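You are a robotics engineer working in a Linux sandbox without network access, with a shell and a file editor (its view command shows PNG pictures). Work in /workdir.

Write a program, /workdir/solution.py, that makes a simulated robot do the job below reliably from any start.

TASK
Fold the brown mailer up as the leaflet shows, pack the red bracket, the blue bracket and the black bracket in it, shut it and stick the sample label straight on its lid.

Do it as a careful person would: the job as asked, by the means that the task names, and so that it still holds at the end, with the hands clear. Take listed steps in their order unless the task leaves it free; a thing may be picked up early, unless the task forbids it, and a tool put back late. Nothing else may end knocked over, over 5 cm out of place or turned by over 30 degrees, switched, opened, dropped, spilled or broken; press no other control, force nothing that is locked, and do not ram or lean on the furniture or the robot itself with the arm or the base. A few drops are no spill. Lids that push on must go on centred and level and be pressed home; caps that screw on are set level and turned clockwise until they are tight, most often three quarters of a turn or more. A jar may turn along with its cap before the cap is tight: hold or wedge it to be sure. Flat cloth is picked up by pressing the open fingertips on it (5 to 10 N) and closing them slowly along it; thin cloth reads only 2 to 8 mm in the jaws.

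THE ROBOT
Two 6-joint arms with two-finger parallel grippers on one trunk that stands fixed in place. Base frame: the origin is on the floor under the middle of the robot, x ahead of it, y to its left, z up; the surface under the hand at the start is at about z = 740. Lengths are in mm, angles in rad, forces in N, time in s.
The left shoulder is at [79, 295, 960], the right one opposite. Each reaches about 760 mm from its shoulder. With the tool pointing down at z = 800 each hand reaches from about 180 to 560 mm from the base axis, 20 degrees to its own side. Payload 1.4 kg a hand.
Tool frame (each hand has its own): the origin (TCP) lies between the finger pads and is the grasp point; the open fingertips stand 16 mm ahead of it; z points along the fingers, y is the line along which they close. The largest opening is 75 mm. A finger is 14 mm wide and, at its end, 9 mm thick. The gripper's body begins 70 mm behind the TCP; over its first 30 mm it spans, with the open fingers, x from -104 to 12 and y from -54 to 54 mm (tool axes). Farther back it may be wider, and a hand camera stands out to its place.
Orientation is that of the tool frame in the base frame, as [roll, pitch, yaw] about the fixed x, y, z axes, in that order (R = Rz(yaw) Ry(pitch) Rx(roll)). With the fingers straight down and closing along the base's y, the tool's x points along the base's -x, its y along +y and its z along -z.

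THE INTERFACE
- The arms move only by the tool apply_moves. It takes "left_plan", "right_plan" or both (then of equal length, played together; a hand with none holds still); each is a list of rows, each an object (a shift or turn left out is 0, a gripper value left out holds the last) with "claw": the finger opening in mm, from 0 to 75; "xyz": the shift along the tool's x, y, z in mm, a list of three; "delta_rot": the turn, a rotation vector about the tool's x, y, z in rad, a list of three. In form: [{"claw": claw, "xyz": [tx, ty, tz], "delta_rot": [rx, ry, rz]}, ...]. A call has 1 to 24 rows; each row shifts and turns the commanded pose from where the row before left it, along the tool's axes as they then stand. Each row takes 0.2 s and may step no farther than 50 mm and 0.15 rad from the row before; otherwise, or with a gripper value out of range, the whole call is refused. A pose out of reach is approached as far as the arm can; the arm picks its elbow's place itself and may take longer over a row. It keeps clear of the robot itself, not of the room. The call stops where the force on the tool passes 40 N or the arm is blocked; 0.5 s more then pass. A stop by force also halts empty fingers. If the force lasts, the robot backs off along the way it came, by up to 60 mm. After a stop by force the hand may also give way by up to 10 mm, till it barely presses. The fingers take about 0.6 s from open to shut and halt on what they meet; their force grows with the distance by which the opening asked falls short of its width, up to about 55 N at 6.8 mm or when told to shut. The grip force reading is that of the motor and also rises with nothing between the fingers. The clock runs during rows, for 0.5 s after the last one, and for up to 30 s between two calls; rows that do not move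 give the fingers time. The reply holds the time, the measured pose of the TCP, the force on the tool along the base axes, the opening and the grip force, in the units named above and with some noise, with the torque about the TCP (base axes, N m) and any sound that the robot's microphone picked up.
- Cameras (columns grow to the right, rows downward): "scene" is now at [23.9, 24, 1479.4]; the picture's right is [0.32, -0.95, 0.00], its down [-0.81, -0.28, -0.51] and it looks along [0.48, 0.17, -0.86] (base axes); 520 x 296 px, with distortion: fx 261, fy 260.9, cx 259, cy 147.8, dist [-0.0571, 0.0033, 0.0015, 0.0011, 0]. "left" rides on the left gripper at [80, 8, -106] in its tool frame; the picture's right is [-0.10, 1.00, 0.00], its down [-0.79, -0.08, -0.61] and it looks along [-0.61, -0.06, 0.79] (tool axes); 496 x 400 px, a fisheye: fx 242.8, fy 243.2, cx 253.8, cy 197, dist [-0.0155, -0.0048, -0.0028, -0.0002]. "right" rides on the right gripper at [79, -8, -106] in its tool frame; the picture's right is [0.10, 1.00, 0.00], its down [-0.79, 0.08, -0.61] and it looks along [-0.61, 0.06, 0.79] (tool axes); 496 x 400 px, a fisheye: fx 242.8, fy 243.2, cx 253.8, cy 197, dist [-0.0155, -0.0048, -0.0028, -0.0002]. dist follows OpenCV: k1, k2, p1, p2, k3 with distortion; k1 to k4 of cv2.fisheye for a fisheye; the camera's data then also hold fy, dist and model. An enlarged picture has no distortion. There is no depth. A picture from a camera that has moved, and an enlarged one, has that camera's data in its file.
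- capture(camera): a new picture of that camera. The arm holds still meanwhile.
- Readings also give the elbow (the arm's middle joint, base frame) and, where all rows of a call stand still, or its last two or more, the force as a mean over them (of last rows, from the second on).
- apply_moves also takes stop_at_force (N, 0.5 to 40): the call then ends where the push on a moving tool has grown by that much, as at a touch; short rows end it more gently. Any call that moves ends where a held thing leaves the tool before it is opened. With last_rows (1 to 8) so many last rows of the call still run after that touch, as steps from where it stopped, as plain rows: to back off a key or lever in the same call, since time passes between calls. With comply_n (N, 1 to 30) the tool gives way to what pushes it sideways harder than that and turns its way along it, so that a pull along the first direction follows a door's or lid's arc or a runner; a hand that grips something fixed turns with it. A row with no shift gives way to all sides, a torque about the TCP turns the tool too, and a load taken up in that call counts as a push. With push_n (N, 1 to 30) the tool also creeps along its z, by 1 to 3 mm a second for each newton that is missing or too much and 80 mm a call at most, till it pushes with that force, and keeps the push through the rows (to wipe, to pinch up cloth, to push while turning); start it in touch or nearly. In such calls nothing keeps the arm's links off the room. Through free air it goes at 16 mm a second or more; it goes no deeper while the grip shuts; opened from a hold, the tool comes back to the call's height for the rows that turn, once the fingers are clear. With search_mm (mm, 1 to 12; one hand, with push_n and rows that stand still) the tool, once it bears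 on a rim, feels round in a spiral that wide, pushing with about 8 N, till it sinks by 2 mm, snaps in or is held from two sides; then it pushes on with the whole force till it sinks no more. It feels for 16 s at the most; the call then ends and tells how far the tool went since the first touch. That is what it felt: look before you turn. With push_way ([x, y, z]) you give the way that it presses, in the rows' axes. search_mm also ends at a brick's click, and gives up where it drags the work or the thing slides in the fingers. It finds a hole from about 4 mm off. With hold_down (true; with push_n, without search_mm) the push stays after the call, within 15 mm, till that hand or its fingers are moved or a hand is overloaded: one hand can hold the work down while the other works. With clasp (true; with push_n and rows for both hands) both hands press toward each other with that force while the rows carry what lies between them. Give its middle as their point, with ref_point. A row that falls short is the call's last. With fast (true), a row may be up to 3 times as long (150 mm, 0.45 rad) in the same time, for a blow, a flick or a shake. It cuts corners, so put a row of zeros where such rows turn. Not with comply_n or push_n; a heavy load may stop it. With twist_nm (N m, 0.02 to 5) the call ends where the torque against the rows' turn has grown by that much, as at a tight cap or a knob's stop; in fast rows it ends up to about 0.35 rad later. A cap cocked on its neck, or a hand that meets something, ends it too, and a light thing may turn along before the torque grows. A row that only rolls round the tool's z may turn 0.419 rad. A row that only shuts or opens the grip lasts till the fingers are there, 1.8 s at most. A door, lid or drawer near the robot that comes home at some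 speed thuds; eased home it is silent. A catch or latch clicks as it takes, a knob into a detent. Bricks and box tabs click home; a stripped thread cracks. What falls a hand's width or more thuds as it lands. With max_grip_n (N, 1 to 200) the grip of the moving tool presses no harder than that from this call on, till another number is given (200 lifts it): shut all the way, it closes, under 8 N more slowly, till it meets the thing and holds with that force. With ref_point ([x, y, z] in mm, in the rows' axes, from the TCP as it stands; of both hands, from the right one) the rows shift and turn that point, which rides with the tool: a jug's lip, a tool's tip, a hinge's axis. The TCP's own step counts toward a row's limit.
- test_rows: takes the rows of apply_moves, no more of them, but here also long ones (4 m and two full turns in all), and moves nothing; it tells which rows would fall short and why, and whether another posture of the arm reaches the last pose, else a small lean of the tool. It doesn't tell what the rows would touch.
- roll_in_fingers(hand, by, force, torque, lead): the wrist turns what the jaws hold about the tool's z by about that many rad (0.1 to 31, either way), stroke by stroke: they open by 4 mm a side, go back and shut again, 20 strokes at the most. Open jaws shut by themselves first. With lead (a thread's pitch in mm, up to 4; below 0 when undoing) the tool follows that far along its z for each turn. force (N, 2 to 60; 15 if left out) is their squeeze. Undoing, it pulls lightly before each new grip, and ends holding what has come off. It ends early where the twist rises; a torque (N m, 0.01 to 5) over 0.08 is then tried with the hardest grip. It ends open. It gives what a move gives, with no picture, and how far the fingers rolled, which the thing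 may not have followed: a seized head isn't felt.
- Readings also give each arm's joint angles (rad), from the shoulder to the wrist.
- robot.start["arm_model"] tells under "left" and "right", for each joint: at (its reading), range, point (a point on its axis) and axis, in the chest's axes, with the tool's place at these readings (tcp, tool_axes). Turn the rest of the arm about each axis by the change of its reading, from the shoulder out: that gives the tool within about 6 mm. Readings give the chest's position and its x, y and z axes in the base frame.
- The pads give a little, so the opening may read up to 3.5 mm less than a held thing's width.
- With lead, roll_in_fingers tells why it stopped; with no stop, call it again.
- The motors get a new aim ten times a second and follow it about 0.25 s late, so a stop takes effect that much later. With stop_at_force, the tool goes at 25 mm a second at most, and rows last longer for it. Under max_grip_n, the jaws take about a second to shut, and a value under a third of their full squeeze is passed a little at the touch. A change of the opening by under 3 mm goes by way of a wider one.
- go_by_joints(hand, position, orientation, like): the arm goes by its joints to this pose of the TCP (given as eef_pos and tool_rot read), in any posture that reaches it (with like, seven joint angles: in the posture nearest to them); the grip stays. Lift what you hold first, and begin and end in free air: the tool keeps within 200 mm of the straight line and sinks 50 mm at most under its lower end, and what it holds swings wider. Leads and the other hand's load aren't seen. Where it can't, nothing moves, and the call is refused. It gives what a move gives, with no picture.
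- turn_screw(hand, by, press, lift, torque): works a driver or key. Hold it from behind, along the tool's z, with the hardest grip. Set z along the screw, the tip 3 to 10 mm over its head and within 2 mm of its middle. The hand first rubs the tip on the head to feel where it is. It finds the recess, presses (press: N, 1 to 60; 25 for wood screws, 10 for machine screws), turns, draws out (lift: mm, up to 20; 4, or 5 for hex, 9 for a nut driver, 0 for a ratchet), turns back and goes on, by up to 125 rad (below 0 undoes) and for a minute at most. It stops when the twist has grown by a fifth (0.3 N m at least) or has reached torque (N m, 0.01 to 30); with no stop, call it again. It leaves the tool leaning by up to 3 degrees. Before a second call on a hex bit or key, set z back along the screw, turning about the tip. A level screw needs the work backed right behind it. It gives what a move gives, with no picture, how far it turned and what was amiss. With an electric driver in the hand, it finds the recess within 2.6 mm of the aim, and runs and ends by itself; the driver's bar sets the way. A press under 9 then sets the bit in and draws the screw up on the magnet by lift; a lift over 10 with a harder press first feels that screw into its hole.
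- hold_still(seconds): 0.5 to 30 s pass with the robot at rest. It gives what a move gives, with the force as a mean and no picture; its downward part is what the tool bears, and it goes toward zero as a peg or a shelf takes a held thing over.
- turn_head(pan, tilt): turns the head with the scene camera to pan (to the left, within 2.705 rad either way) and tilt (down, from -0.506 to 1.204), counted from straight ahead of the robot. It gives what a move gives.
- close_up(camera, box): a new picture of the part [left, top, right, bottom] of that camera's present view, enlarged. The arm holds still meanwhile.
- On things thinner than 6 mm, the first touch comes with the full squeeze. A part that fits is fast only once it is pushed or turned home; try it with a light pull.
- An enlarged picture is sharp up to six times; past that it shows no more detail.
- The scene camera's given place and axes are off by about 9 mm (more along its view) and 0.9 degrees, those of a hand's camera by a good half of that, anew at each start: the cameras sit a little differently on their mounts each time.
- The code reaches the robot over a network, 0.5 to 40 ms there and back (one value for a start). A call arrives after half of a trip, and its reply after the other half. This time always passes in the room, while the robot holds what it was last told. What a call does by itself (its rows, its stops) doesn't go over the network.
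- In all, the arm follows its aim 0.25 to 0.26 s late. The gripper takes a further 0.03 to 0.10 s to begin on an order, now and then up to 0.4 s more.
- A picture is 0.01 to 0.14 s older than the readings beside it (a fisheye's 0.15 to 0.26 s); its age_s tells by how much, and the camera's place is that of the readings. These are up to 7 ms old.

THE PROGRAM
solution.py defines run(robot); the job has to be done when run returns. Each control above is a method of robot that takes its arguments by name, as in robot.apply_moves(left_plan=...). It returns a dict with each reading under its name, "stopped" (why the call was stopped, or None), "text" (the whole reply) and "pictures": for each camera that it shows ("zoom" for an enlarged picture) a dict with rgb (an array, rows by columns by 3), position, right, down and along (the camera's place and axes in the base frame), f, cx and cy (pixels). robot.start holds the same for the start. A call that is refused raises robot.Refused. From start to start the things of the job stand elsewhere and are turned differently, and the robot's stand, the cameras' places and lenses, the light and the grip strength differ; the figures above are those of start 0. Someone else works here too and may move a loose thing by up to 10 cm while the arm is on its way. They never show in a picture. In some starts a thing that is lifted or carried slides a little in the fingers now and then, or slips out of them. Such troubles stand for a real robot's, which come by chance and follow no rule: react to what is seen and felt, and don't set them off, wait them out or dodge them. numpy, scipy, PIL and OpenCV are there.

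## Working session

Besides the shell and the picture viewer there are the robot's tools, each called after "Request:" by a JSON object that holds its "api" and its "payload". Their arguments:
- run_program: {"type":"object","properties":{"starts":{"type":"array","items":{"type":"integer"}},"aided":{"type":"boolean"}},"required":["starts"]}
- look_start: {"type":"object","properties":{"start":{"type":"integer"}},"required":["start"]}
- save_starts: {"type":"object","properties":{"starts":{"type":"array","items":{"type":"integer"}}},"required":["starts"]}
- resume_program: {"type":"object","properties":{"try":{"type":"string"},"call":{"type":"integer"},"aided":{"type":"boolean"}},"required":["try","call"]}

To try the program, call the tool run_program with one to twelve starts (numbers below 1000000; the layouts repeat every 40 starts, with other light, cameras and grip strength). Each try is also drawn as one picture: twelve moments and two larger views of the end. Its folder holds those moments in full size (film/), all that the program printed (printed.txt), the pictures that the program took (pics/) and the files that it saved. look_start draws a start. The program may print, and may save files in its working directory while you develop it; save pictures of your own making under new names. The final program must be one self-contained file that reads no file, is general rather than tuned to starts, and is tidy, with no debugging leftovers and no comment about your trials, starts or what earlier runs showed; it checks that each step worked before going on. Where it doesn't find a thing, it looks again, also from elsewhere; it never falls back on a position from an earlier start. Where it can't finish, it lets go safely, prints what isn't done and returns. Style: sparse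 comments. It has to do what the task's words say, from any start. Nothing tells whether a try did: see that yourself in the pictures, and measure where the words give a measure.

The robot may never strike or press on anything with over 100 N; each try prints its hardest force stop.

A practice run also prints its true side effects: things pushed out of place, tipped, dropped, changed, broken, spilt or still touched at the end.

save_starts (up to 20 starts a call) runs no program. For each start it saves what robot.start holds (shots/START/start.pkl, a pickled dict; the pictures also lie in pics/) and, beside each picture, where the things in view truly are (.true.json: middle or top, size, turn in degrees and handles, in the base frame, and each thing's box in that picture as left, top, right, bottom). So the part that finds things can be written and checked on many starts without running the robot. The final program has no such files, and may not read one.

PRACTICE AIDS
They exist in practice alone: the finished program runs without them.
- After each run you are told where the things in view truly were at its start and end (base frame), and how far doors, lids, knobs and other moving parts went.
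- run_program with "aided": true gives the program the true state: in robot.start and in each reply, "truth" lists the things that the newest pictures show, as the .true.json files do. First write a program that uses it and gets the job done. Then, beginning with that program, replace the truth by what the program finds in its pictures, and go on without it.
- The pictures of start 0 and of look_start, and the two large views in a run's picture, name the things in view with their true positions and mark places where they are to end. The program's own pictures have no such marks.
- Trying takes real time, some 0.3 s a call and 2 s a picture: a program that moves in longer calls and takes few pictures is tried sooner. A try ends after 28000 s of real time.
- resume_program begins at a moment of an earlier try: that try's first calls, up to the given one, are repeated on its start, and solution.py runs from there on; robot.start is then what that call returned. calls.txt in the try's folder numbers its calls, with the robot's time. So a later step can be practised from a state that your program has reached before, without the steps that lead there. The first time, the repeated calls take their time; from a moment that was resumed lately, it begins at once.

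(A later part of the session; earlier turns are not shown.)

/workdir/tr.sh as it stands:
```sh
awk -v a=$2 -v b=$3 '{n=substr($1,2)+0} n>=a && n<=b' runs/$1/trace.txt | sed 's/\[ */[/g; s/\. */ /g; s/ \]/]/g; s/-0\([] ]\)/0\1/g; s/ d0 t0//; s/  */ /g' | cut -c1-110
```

```bash
cd /workdir; sed -i 's/cut -c1-110/cut -c1-130/' tr.sh; for s in 48 58 57; do echo "== $s"; python3 lg.py 135:$s | grep -E "^(close_side|raise_flap)" | head -3 | cut -c1-330; grep -E "l[oti]=" runs/135_start$s/trace.txt | head -22 | sed 's/\[ */[/g; s/\. */ /g; s/ \]/]/g; s/-0\([] ]\)/0\1/g; s/  */ /g; s/ w[0-9 ]*\/0 g[0-9]*//; s/ d[0-9]* t0//'; done
```

```text
== 48
raise_flap lef #377 785s; place stay 20 ['8'] 4s; #398 lt=44 li=9; #412 lo=40 lt=28 li=-2
close_side lef #421 889s; place stay 9 [] 2s; #441 front=87 back=88; #459 front=84 back=82 lid=-3 tuck=-3 lo=49 lt=38 lw=8; #473 front=87 back=89 lw=11; #508 (425 154 -77) d9 front=84 back=85 lt=43 li=57 lbe=84; #516 lw=14
close_side lef #516 1109s; place (440 155 -80) 13 [] 7s; #520 back=82 lid=-0 tuck=1 lt=40 li=60 lbe=89; #553 back=87; #569 (437 152 -78) d4 back=81 tuck=-2 lt=43 lw=39 rw=-10; #577 back=87 lt=46 li=64 lfe=86; #611 back=79 lid=-3 tuck=1 lo=57 lt=29; ERR#611 lw:38/61; #619 lt=23 li=69 lbe=86 lw=61
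#443 m l [-197 7 22] err [1 -1 0] [0 0 0] F2 lo=37 lt=30
#446 m l [-105 -3 60] err [-9 2 -7] [-1 2 2] F6 lo=80 lt=34 ro=3 d1 t3
#448 m l [-103 -4 68] err [-7 1 -7] [-1 2 2] F6 lo=82 lt=34 ro=4 d1 t4
#450 m l [-102 -4 66] err [-10 0 -8] [-1 2 2] F8 lo=83 lt=34 ro=4 d1 t3
#452 m l [-98 -14 57] err [-6 -8 -16] [-2 2 0] F6 lo=91 lt=34
#454 m l [-99 -22 51] err [-8 -17 -21] [-4 3 0] F7 lo=91 lt=34
#456 m l [-178 -19 92] err [-1 0 0] [0 0 0] F9 lo=50 lt=34
#555 m l [-198 7 21] err [0 1 -1] [0 0 0] F3 lo=50 lt=33 li=67
#558 m l [-101 -4 61] err [-6 1 -6] [0 1 1] F7 lo=85 lt=33 li=67 ro=3 d1 t3
#560 m l [-98 -6 68] err [-2 -1 -5] [-1 1 1] F3 lo=86 lt=33 li=67 ro=4 d1 t4
#562 m l [-97 -7 61] err [-5 -2 -12] [-1 3 1] F6 lo=90 lt=33 li=67 d1 t2
#564 m l [-99 -10 54] err [-9 -9 -17] [-2 3 1] F8 lo=90 lt=33 li=67
#566 m l [-177 -15 93] err [0 0 0] [0 0 0] F5 lo=52 lt=34 li=67
#658 m l [-199 7 21] err [-1 -1 -1] [0 0 0] F2 lo=52 lt=21 li=73
#661 m l [-96 2 66] err [0 7 -2] [1 1 0] F4 lo=88 lt=21 li=73 ro=5 d1 t5
#663 m l [-95 1 67] err [1 6 -2] [1 1 0] F3 lo=88 lt=21 li=73 ro=6 d1 t6
#665 m l [-95 0 59] err [-3 4 -9] [1 3 0] F6 lo=90 lt=21 li=73 ro=3 d1 t3
#667 m l [-99 -2 51] err [-9 1 -16] [0 3 1] F7 lo=90 lt=22 li=73
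#669 m l [-99 -15 44] err [-11 -15 -22] [-3 4 1] F7 lo=90 lt=22 li=73
#671 m l [-173 -14 91] err [1 0 -1] [0 0 0] F2 lo=60 lt=22 li=73
#803 m l [-198 7 22] err [0 1 0] [0 0 0] F3 lo=51 lt=21 li=73
#806 m l [-95 -3 67] err [1 2 0] [1 0 0] F3 lo=89 lt=21 li=73
== 58
raise_flap lef #277 595s; place (480 180 -70) 7 ['1'] 74s; #280 lo=-0; #313 lt=46 li=7; #327 lo=40 lt=23 li=1; #336 lw=3
close_side lef #336 816s; place (440 130 -90) -9 [] 71s; #386 front=81; #408 front=86 back=87; [413] right forearm leant 5 N(x3); #424 (435 128 -87) d9 back=76 tuck=-3 lt=37 lw=24 rw=-11; #434 back=88 lw=28; #468 back=80 lo=53 li=66 lw=53; #476 front=84 lw=50
close_side lef #476 1111s; no blue bracket in scene; blue bracket in scene off [-3. -7.] -1.0; place stay 17 [] 92s; #520 back=71 lt=40 lbe=91 lw=55; #542 lt=36; #556 back=67 lid=-3 lbe=95 lw=49; #590 rw=-8; ERR#590 lbe:95/86; #598 back=72
#410 m l [-199 10 22] err [-1 2 0] [0 0 0] F4 lo=38 lt=28
#413 m l [-107 2 55] err [-11 1 -12] [-1 2 2] F8 lo=76 lt=34 ro=4 d8 t4
#415 m l [-106 2 62] err [-10 -4 -13] [-2 2 2] F9 lo=77 lt=34 ro=6 d11 t6
#417 m l [-104 2 62] err [-12 -4 -12] [-2 3 3] F10 lo=78 lt=34 ro=6 d11 t5
#419 m l [-113 -1 54] err [-23 -5 -19] [-3 4 5] F13 lo=67 lt=36 ro=6 d8 t5
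#421 m l [-179 -5 92] err [0 1 -1] [0 0 0] F6 lo=42 lt=38
#522 m l [-199 8 22] err [-1 2 0] [0 0 0] F2 lo=52 lt=37 li=69
#525 m l [-93 -5 68] err [3 1 1] [0 0 0] F3 lo=88 lt=36 li=69
#527 m l [-91 -6 70] err [5 0 3] [0 -1 0] F2 lo=88 lt=36 li=69
#529 m l [-87 -7 69] err [5 -1 3] [0 -1 0] F8 lo=91 lt=46 li=64
#531 m l [-84 -7 68] err [6 -2 3] [0 -2 -1] F12 lo=92 lt=50 li=55
#533 m l [-83 -8 67] err [6 -4 2] [-1 -2 -1] F19 lo=92 lt=53 li=45
#535 m l [-84 -9 66] err [4 -4 3] [-1 -2 -1] F22 lo=92 lt=54 li=44
#537 w l [-84 -9 66] err [4 -4 3] [-1 -2 -1] F21 lo=92 lt=54 li=43
#539 m l [-176 -22 91] err [-1 -1 -1] [0 0 0] F4 lo=53 lt=39 li=63
#621 m l [-199 8 21] err [-1 -1 -2] [0 0 0] F2 lo=52 lt=34 li=70
#624 m l [-93 -1 68] err [3 4 1] [1 0 0] F3 lo=89 lt=34 li=69
#626 m l [-89 -3 70] err [8 2 4] [0 -1 0] F5 lo=90 lt=34 li=69
#628 m l [-86 -4 69] err [6 1 3] [0 -1 0] F9 lo=91 lt=45 li=62
#630 m l [-84 -4 68] err [6 0 3] [0 -1 0] F13 lo=92 lt=49 li=53
#632 m l [-83 -6 67] err [6 -2 2] [0 -1 -1] F18 lo=93 lt=51 li=45
#634 m l [-84 -5 67] err [4 -2 3] [0 -1 -1] F22 lo=93 lt=52 li=43
== 57
raise_flap lef #342 683s; place (540 105 -70) 15 ['9'] 53s; #357 (538 110 -70) d5 lo=0; #378 lt=43 li=8; #392 back=76 lo=39 lt=26 li=1 lfe=84
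close_side lef #400 870s; place stay 10 [] 2s; #420 back=83 lbe=81; #442 lo=52 lt=45; #458 (536 109 -68) d6 front=85 back=87; [483] heard: click, click; #486 (540 107 -67) d5 lo=89 lt=69 li=111 lbe=84; ERR#486 li:111/94 lt:69/86; #494 (537 105 -68) d4 lt=80 li=100 lfe=90 lbe=90
raise_flap rig #549 1267s; place (420 230 -80) 20 ['15'] 12s; #552 back=84; #585 rt=6 ri=-3; #599 rt=39 ri=13; #613 ro=39 rt=29 ri=-1
#422 m l [-197 6 22] err [1 0 -1] [0 0 0] F4 lo=36 lt=29
#425 m l [-94 -3 69] err [2 2 1] [1 0 1] F3 lo=88 lt=37
#427 m l [-90 -5 72] err [6 1 6] [1 -1 0] F2 lo=89 lt=38
#429 m l [-87 -6 67] err [5 -1 2] [0 -1 0] F9 lo=90 lt=46
#431 m l [-83 -6 66] err [7 -2 1] [0 -1 0] F9 lo=92 lt=61
#433 m l [-82 -8 63] err [7 -4 -1] [-1 -1 -1] F13 lo=92 lt=66 li=6
#435 m l [-83 -10 61] err [5 -6 -2] [-1 -1 -1] F15 lo=92 lt=70 li=8
#437 w l [-83 -10 61] err [5 -6 -2] [-1 -1 -1] F16 lo=92 lt=76 li=7
#439 m l [-177 -21 93] err [-2 -1 0] [0 0 0] F4 lo=52 lt=42
#636 m r [201 -3 20] err [3 -9 -3] [-2 0 0] F3 lo=90 lt=86 li=94 ro=39 rt=30
#639 m r [100 -5 55] err [4 0 -12] [-1 -1 -1] F5 lo=90 lt=86 li=94 ro=90 rt=32
#641 m r [96 -7 63] err [0 -1 -12] [-1 -1 0] F5 lo=90 lt=86 li=94 ro=90 rt=33
#643 m r [94 -9 62] err [2 -4 -13] [-1 -2 -1] F7 lo=90 lt=86 li=94 ro=90 rt=44
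#645 m r [93 -10 62] err [3 -5 -12] [-2 0 0] F11 lo=90 lt=86 li=94 ro=91 rt=55
#647 m r [93 -12 60] err [4 -7 -13] [-2 -1 0] F15 lo=90 lt=86 li=94 ro=91 rt=66
#649 m r [94 -11 60] err [6 -8 -13] [-2 -1 0] F16 lo=90 lt=86 li=94 ro=91 rt=70
#651 w r [94 -11 60] err [6 -8 -13] [-2 -1 0] F16 lo=90 lt=86 li=94 ro=91 rt=70
#653 m r [176 -19 92] err [0 0 0] [0 0 0] F9 lo=90 lt=86 li=94 ro=52 rt=37
```

```bash
cd /workdir; wc -l src/*.py; cat tmp/cfg.py | head -40; ls runs | tail -30
```

```text
   303 src/a_base.py
   168 src/b_rig.py
   109 src/c_box.py
   147 src/d_see.py
   119 src/e_cal.py
   444 src/f_plan.py
   562 src/g_ways.py
   152 src/h_find.py
   227 src/i_fit.py
   115 src/m_watch.py
  1013 src/n_job.py
  3359 total
STOP=(); MAXFAIL=5; STEPS=44; TMAX=3100; UNAIDED=True; SEEN=("crimp",); WATCHED=[s+p for s in SIDES for p in (" outer"," top"," inner")]
def prepare(job):
    trace(job,('haul','pry_front','set_front','set_back','hoist_front','tuck_ears','raise_flap','close_side','pack','fold_flaps','shut','press_lid','lay_label','smooth_label'))
    import traceback
    tr=Job.travel
    def travel(self,hand,pose,claw,but=(),high=False):
        tr(self,hand,pose,claw,but,high)
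        if high: record(self,'held',[self.look('scene',pose[:3,3]+cuboid((-110,110),(-110,110),[-20])),self.look(hand),self.look(other(hand))],hand=hand,pose=self.rig[hand].pose,box=self.box.pose)
    Job.travel=travel
131_start59
131_start76
131_start78
132_start16
132_start9
133_start23
134_start41
134_start42
134_start44
134_start47
134_start51
134_start52
134_start53
134_start56
134_start59
134_start63
134_start76
134_start79
135_start43
135_start45
135_start48
135_start50
135_start54
135_start55
135_start57
135_start58
135_start60
135_start61
135_start64
135_start65
```

```bash
cd /workdir; cat src/n_job.py | sed -n 1,420p
```

```text
# ---------------------------------------------------------------- what each stretch of work needs

SLOTS = (-42, 0, 42)

# Where the mailer suits the arms best, if the bench has room for it there.
WALL_PLACE, SIDE_PLACE = flat(450, 190, rad(-128)), flat(430, 115, rad(-90))
LID_PLACE, SHUT_PLACE = flat(400, -20, rad(-95)), flat(400, 0, rad(-110))


class Work(dict):
    """For each manner of doing a thing (mostly: each hand that may lead), the mailer's shapes and the motions."""

    def __init__(self, usual, **leads):
        super().__init__(leads)
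        self.usual = usual


def locked(box, side):
    return box.bent({side + " outer": 90, side + " top": 80, side + " inner": 100, **dict.fromkeys(EARS[side], 90)})


def wall_pin(box, hand):
    return pinning(box, hand, list(product((40, 60, 80, 100, 120), (0, 25))), 62, [{"front": 90}, {"front": 147}], 1.0)


def base_pin(box, hand):
    xs = (15, 30, 45) if box.angles[hand + " outer"] > 60 else (30, 45, 58, 70)
    return pinning(box, hand, list(product(xs, (-20, -5, 10))), 36, [dict.fromkeys(EARS[other(hand)], 86)], 0.3)


def side_pin(box, hand):
    """Holds the mailer down on one side. A grip on the finished wall is twisted so that it bears the far side down."""
    if box.angles[hand + " inner"] < 85:
        return base_pin(box, hand)
    ways, s = clamping(box, hand), SIDES[hand]
    twist = box.pose @ hinge(vec(s * 90, 0, 0), Y, -s * rad(3)) @ inv(box.pose)
    ways.add(twist @ ways.steps[1][0], ways.grip, push=-13 * Z)
    return ways


def front_work(box):
    box = box.bent({"front": max(box.angles["front"], 52)})
    return Work(WALL_PLACE, left=([box], [wall_pin(box, "right"), sweeping(box, "left")]))


# How far the blank is drawn while its back wall is raised.
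DRIFTS = {"in place": np.eye(4), "drawn": flat(-25, 90, 0, 0)}


def back_work(box):
    box, work = box.bent({"front": 84}), Work(WALL_PLACE)
    for manner, drift in DRIFTS.items():
        shapes = [box] + [pitched(box, back, pitch, drift) for back, pitch in ((30, 25), (86, 10), (148, 0))]
        work[manner] = shapes, [levering(box, "right", drift), heeling(box, "right"),
                                crushing(box.moved(box.pose @ drift), "left")]
    return work


def side_works(box, side):
    """The stretches that close a side: the ears, raising the flap, and rolling it over."""
    ears = [name for name in EARS[side] if box.angles[name] < 62]
    tucked, holder = box.bent(dict.fromkeys(ears, 86)), other(side)
    pin, base, roll, curl = side_pin(box, holder), base_pin(box, holder), rolling(tucked, side), curling(tucked, side)
    tucks = [tucking(box.bent(dict.fromkeys(ears[:k], 86)), side, ear) for k, ear in enumerate(ears)]
    stretches = ([pin, *tucks, *[ways.part(-1).helped(pin) for ways in tucks]],
                 [curl, lifting(tucked, side), base, copy(curl).helped(base, slice(4, 11, 3))],
                 [roll, pin, over_side(tucked, side, UPRIGHT[:2] + CRIMP[::3]), copy(roll).helped(pin, slice(5, None, 4))])
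    return [Work(SIDE_PLACE, **{side: ([box], needs)}) for needs in stretches]


def packing_work(box, picks):
    """The mailer must also leave the fingers room at the brackets beside it and under its lid."""
    ways = [moving("right", "", slots(box, x)[0], False, slots(box, x), box.raised(), twists=[0]) for x in SLOTS[::2]]
    shapes = [box] + [box.moved(box.pose @ frame(p=vec(x, -20, -30))) for x in (-20, 20)]
    return Work(LID_PLACE, right=(shapes, ways + picks))


def flap_work(box):
    work = Work(LID_PLACE)
    for holder in [hand for hand in HANDS if box.angles[hand + " wing"] < 20] or HANDS:
        first, second = other(holder) + " wing", holder + " wing"
        pinched = box.bent({first: 172})
        tucked = pinched.bent({"tuck": 53})
        needs = [(second, holding(box, holder)), (first, bending(box, other(holder), first)),
                 (None, folding(box.bent({first: 35}), other(holder))), ("tuck", bending(pinched, holder, "tuck")),
                 (second, bending(tucked, holder, second)), (None, folding(tucked.bent({second: 35}), holder))]
        work[holder] = [box], [ways for name, ways in needs if box.angles.get(name, 0) < 20]
    return work


def shutting_work(box):
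    if box.angles["tuck"] < 30:
        box = box.bent({"lid": 22, "tuck": 53, "left wing": 103, "right wing": 103})
    stops = {hand: backing(box, other(hand)) for hand in HANDS}
    return Work(SHUT_PLACE, **{hand: ([box], [stop, shutting(box, hand).helped(stop, slice(1, None, 3))])
                               for hand, stop in stops.items()})


def closed(box):
    return box.bent({"back": 84, "lid": 97, "tuck": 88, "left wing": 90, "right wing": 90})


# ---------------------------------------------------------------- the job

class Job(Watch):
    def __init__(self, robot):
        super().__init__(robot)
        self.packed, self.shunned, self.pressed, self.labelled = {}, [], False, False
        self.tabs, self.resets, self.shuttings, self.laid = dict.fromkeys(SIDES, 0), [], 0, None

    @property
    def troubles(self):
        return Failed, self.rig.robot.Refused, ValueError, IndexError

    # ------------------------------------------------------------ moving about

    def travel(self, hand, pose, claw, but=(), high=False):
        rig, arm = self.rig, self.rig[hand]
        if arm.astray:
            rig.jump(hand, arm.pose)
        poses, room = route(arm, self.bench, pose, claw, self.box.cloud(), posture(rig[other(hand)]), but, high)
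        if room < -16:
            raise Cramped("the %s hand has no free way" % hand)
        rig.go(hand, list(zip(poses, [arm.claw] * min(2, len(poses) - 1) + [claw] * len(poses))), 45, 0.14)
        rig.settle(hand)

    def park(self, *hands):
        for hand in hands[:-1]:
            with suppress(Cramped):
                self.park(hand)
        for hand in hands[::-1]:
            arm = self.rig[hand]
            if gap(arm.aim, home_pose(arm))[0] > 5:
                self.travel(hand, home_pose(arm), arm.claw)

    def choose(self, choices, mate=None, near=None):
        for ways in choices:
            ways.choose(self.rig, self.bench, posture(self.rig[other(ways.hand)]) if mate is None else mate, near)
        return max(choices, key=lambda ways: ways.score)

    def postures(self, ways):
        return postures(self.rig[ways.hand], ways.choose(self.rig, self.bench).legs)

    @contextmanager
    def as_if(self, held):
        """For the time that a hand holds the mailer in another shape than it rests in."""
        box, self.box = self.box, held
        try:
            yield box
        finally:
            self.box = box

    def approach(self, make, mate=None, look=None):
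        """Goes to the start of the best of the ways that make() offers, and plans anew on what it sees from there."""
        ways = self.choose(make(), mate)
        for _ in range(4):
            if ways.room < -7:
                raise Cramped("the %s hand has no room" % ways.hand)
            hand, (start, claw, _) = ways.hand, ways.legs[0]
            self.travel(hand, start, claw, ways.but)
            (look or self.observe)(hand)
            ways = self.choose(make(), mate, start)
            if ways.hand != hand:
                self.park(hand)
            elif ways.room >= -7 and max(np.divide(gap(self.rig[hand].aim, ways.legs[0][0]), (22, 0.3))) < 1:
                self.rig.go(hand, ways.legs[0], 12, 0.1, 0)
                return ways
        raise Failed("the work won't lie still")

    def enter(self, hand, leg):
        self.rig.go(hand, leg, 8)
        self.rig.settle(hand)

    def take(self, hand, leg, what, claw=0):
        self.enter(hand, leg)
        self.rig.go(hand, leg)
        self.rig.grip(hand, claw)
        if self.rig[hand].width < claw + 1:
            raise Failed("the fingers missed the " + what)

    def drop(self, hand, claw, distance):
        self.rig.grip(hand, claw)
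        self.rig.go(hand, backed(self.rig[hand].aim, distance), 12, rest=0)

    def pin(self, make, mate):
        ways = self.approach(lambda: [make()], mate)
        (pose, claw, _), (held, grip, push) = ways.legs[1], ways.legs[-1]
        self.enter(ways.hand, backed(pose, 12))
        self.rig.go(ways.hand, pose, 4, rest=0)
        if grip < claw:
            self.rig.grip(ways.hand, grip)
        self.rig.press(ways.hand, (held, grip, 1.25 * push))
        return ways.legs

    def unpin(self, hand, legs):
        self.rig.go(hand, legs[1][0], 15, rest=0)
        self.rig.grip(hand, legs[1][1], 0)
        self.rig.go(hand, legs[0][0], 15, rest=0)

    def back_off(self, hand, claw):
        rig, arm = self.rig, self.rig[hand]
        arm.contact = TIP
        if gap(arm.aim, home_pose(arm))[0] > 5:
            if arm.astray:
                rig.jump(hand, arm.pose)
            rig.go(hand, arm.pose, 15, rest=0)
            rig.grip(hand, max(arm.claw or arm.width + 12, claw))
            for _ in range(2):
                rig.go(hand, backed(arm.aim, 25), 12, rest=0)

    def withdraw(self):
        """Lets go of everything and takes both hands away; wide open, if the mailer comes along."""
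        for claw in (24, 75):
            for hand in HANDS:
                with suppress(*self.troubles):
                    self.back_off(hand, claw)
            with suppress(Lost):
                self.observe()
                break
        for hand, arm in self.rig.arms.items():
            try:
                self.park(hand)
            except self.troubles:
                with suppress(*self.troubles):
                    self.rig.jump(hand, home_pose(arm))

    def seek(self, what, spot):
        """Spots a thing with the hands out of the way; failing that, from the hands over the bench."""
        self.park(*HANDS)
        if spot():
            return
        for y, hand in product((300, 120), HANDS[::-1]):
            with suppress(Cramped):
                self.travel(hand, frame(attitude(180, 0, 22), (410, self.rig[hand].side * y, 1000)), 75)
            seen = spot(wide=hand)
            self.park(hand)
            if seen:
                return
        raise Failed("the %s isn't to be seen" % what)

    def watching(self, what, spot):
        """A look at a thing from a hand near it. Once it has been sought, it may be hidden by the hand."""
        sought = []

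        def look(hand):
            if not spot(hand, "scene", wide=None) and not sought:
                sought.append(hand)
                self.seek(what, spot)
        return look

    # ------------------------------------------------------------ getting ready

    def survey(self, hand, count=9):
        """Sights of the flat blank from a hand's camera in many postures. Also notes where it sees its fingertips."""
        rig, eye, sights, lights = self.rig, self.rig.eyes[hand], [], []
        for pose in survey_poses(rig[hand], eye, self.bench, self.box.pose, count):
            try:
                self.travel(hand, pose, 75)
            except Failed:
                continue
            rig.wait(0.6)
            view = rig.look(hand)
            sight = sight_blank(view, self.box.pose)
            if sight:
                sights.append(dict(sight, pic=view.raw, camera=hand, q=rig[hand].q.copy()))
            lights.append(view.light)
        self.park(hand)
        if lights:
            light = np.percentile(lights, 70, axis=0).astype(np.float32)
            eye.tips = [find_tip(eye.pic, light, project(eye.pic, eye.nominal, tip)) for tip in TIPS]
        return sights

    def get_ready(self):
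        """Finds everything, and learns how the arms and cameras truly sit by looking at the flat blank."""
        rig = self.rig
        rig.call("turn_head", pan=0.1, tilt=1.035)
        for hand in HANDS:
            rig.jump(hand, home_pose(rig[hand]))
        view = rig.look("scene")
        rig.eyes["scene"].pic = {k: v for k, v in view.raw.items() if k != "rgb"}
        self.bench, placings, hands = find_bench(view), [], list(HANDS)
        self.spot_label()
        for _ in range(5):
            self.box = Box(find_blank(rig.look("scene"))[0])
            before = sight_from_head(rig, self.box.pose)
            sights = self.survey(hands[0])
            after = sight_from_head(rig, self.box.pose)
            if before and after and len(sights) > 4 and gap(before[0]["cam"], after[0]["cam"])[0] < 12:
                if placings and distances(self.box.pose, placings[-1][0]) < 12:
                    placings[-1][1].extend(sights)
                else:
                    placings.append((self.box.pose, before + sights))
                hands.pop(0)
            if not hands:
                break
        else:
            raise Failed("the flat mailer isn't to be seen well")
        self.box = Box(adjust(rig, placings)[0][-1])
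        self.bench = find_bench(rig.look("scene"))
        self.seek("label", self.spot_label)
        for colour in BRACKETS:
            self.seek(colour + " bracket", partial(self.spot, colour))

    # ------------------------------------------------------------ making room

    def rate(self, bench, works, places, floor):
        room = np.full(len(places), 99.0)
        for work in works:
            k = np.flatnonzero(room > floor)
            if len(k):
                rooms = [rate_places(self.rig, bench, places[k], *needs, floor) for needs in work.values()]
                room[k] = np.minimum(room[k], np.max(rooms, 0))
        return room - self.dislike(places)

    def dislike(self, places):
        """A mark against places near those where the work has proved cramped."""
        return sum(12 * np.exp(-(distances(places, pose) / 40) ** 2) for pose in self.shunned)

    def search(self, bench, works, floor, effort=8):
        """The best place that the mailer can be slid to for these stretches of work, and the room there."""
        def worth(room):
            return np.minimum(room, 13) + np.minimum(room - 4, 0)

        def oddness(places):
            return np.hypot(distances(places, works[0].usual), 60) / 18

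        here = self.box.pose
        best = (self.rate(bench, works, here[None], floor)[0], here)
        top = worth(best[0]) - oddness(here) if best[0] > floor else -99
        cost = 4 + oddness(PLACES) + distances(PLACES, here) / 400
        for chunk in np.split(np.argsort(cost), 30 * 2 ** np.arange(7))[:effort]:
            least = top + cost[chunk[0]]
            if least >= 13:
                break
            room = self.rate(bench, works, PLACES[chunk], max(floor, least, min(least / 2 + 2, 4)))
            for k in np.argsort(cost[chunk] - worth(room))[:4]:
                if room[k] > floor and worth(room[k]) - cost[chunk[k]] > top:
                    missed = self.rate(bench, works, PLACES[chunk[k]] @ MISSES, -12).min()
                    left = min(room[k], max(missed + 6, room[k] - 10)) + min(slide(bench, self.box, PLACES[chunk[k]])[1], 0)
                    if worth(left) - cost[chunk[k]] > top:
                        top, best = worth(left) - cost[chunk[k]], (left, PLACES[chunk[k]])
        return best

    def find_place(self, works, wishes=()):
        """Where to do the work; if it can be, a place that also suits the work to come. Clears brackets off it."""
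        room, place = self.search(self.bench, [*works, *wishes], 4, 5) if wishes else (0, None)
        if room < 7:
            room, place = self.search(self.bench, works, -8)
        if room < 6 and self.brackets:
            bare = self.bench.without(*self.brackets)
            more, there = self.search(bare, works, room + 3)
            if more > room + 3:
                place, path = there, slide(bare, self.box, there)[0] @ inv(self.box.pose)
                for colour in list(self.brackets):
                    bench = self.bench.without(*set(self.brackets) - {colour})
                    if (self.rate(bench, works, place[None], -8)[0] < min(more, 9) - 1
                            or (footing(bench, self.box, path) < np.minimum(footing(bare, self.box, path), 8)).any()):
                        self.shelve(colour)
        return place

    def make_room(self, work, wishes=()):
        """Slides the mailer to where the work has room. Tells the manner that suits best there."""
        place = self.find_place([work], wishes)
        aim, enough = place, min(self.rate(self.bench, [work], place[None], -12)[0], 11) - 3
        for count in range(6):
            off = distances(place, self.box.pose)
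            if off < 9 or off < 25 and self.rate(self.bench, [work], self.box.pose[None], -12)[0] > enough:
                break
            if count > 1 and off < 25:
                aim = blend(place, place @ inv(self.box.pose) @ aim, 0.7)
            self.haul(aim)
        places = np.array([place, self.box.pose])
        return max(work, key=lambda lead: np.clip(rate_places(self.rig, self.bench, places, *work[lead], -12), -15, 8).sum())

    def hauling(self, place):
        """Grips on a wall; the farther they can take the mailer on its way, the better."""
        box, path, choices = self.box, slide(self.bench, self.box, place)[0], []
        if box.angles["front"] < 14:
            raise Failed("the front wall lies too low for a grip")
        grip = clamping if box.angles["lid"] > 12 else carrying if box.angles["front"] > 72 else scooping
        for hand in HANDS:
            ways = grip(box, hand)
            ways.paths = (path @ inv(box.pose))[:, None] @ ways.steps[-1][0]
            free = [leeway(self.rig[hand], self.bench, np.r_[poses, backed(poses, 45)], 26).reshape(2, -1).min(0)
                    for poses in ways.paths]
            ways.places, ways.progress = path, np.cumprod(np.array(free) > 2, 0).sum(0)
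            ways.cost = ways.cost + 60 * (1 - ways.progress / len(path)) + 8 * (ways.progress < len(path))
            choices.append(ways)
        return choices

    def haul(self, place):
        rig, ways = self.rig, self.approach(lambda: self.hauling(place))
        hand, legs, count = ways.hand, ways.legs, max(ways.progress[ways.way], 1)
        scooped = len(legs) > 2
        if scooped:
            self.enter(hand, legs[1])
            rig.go(hand, legs[2:4], 4)
            rig.go(hand, legs[4], 4, rest=2)
            rig.grip(hand, 0, 0)
            rig.go(hand, legs[5:], 4, 0.08)
            if rig[hand].width < 1:
                raise Failed("the fingers missed the front wall")
        else:
            self.take(hand, legs[1], "wall", ways.grip)
        rig.go(hand, list(ways.paths[:count, ways.way]), 12, 0.08)
        shift = ways.places[count - 1] @ inv(self.box.pose)
        self.box = self.box.moved(ways.places[count - 1])
        if scooped:
            rig.wait(4)
            poses = shift @ np.array([leg[0] for leg in legs[6:4:-1]])
            free = leeway(rig[hand], self.bench, np.r_[poses, backed(poses, 45)], 30).reshape(2, -1).min(0)
            rig.go(hand, [rig[hand].aim, *poses[np.cumprod(free > 2) > 0]], 5, 0.08, 0)
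            self.expect({"front": max(52, self.box.angles["front"])})
        self.drop(hand, legs[0][1], 45)
        self.park(hand)
        self.observe()

    # ------------------------------------------------------------ the front and back walls
```

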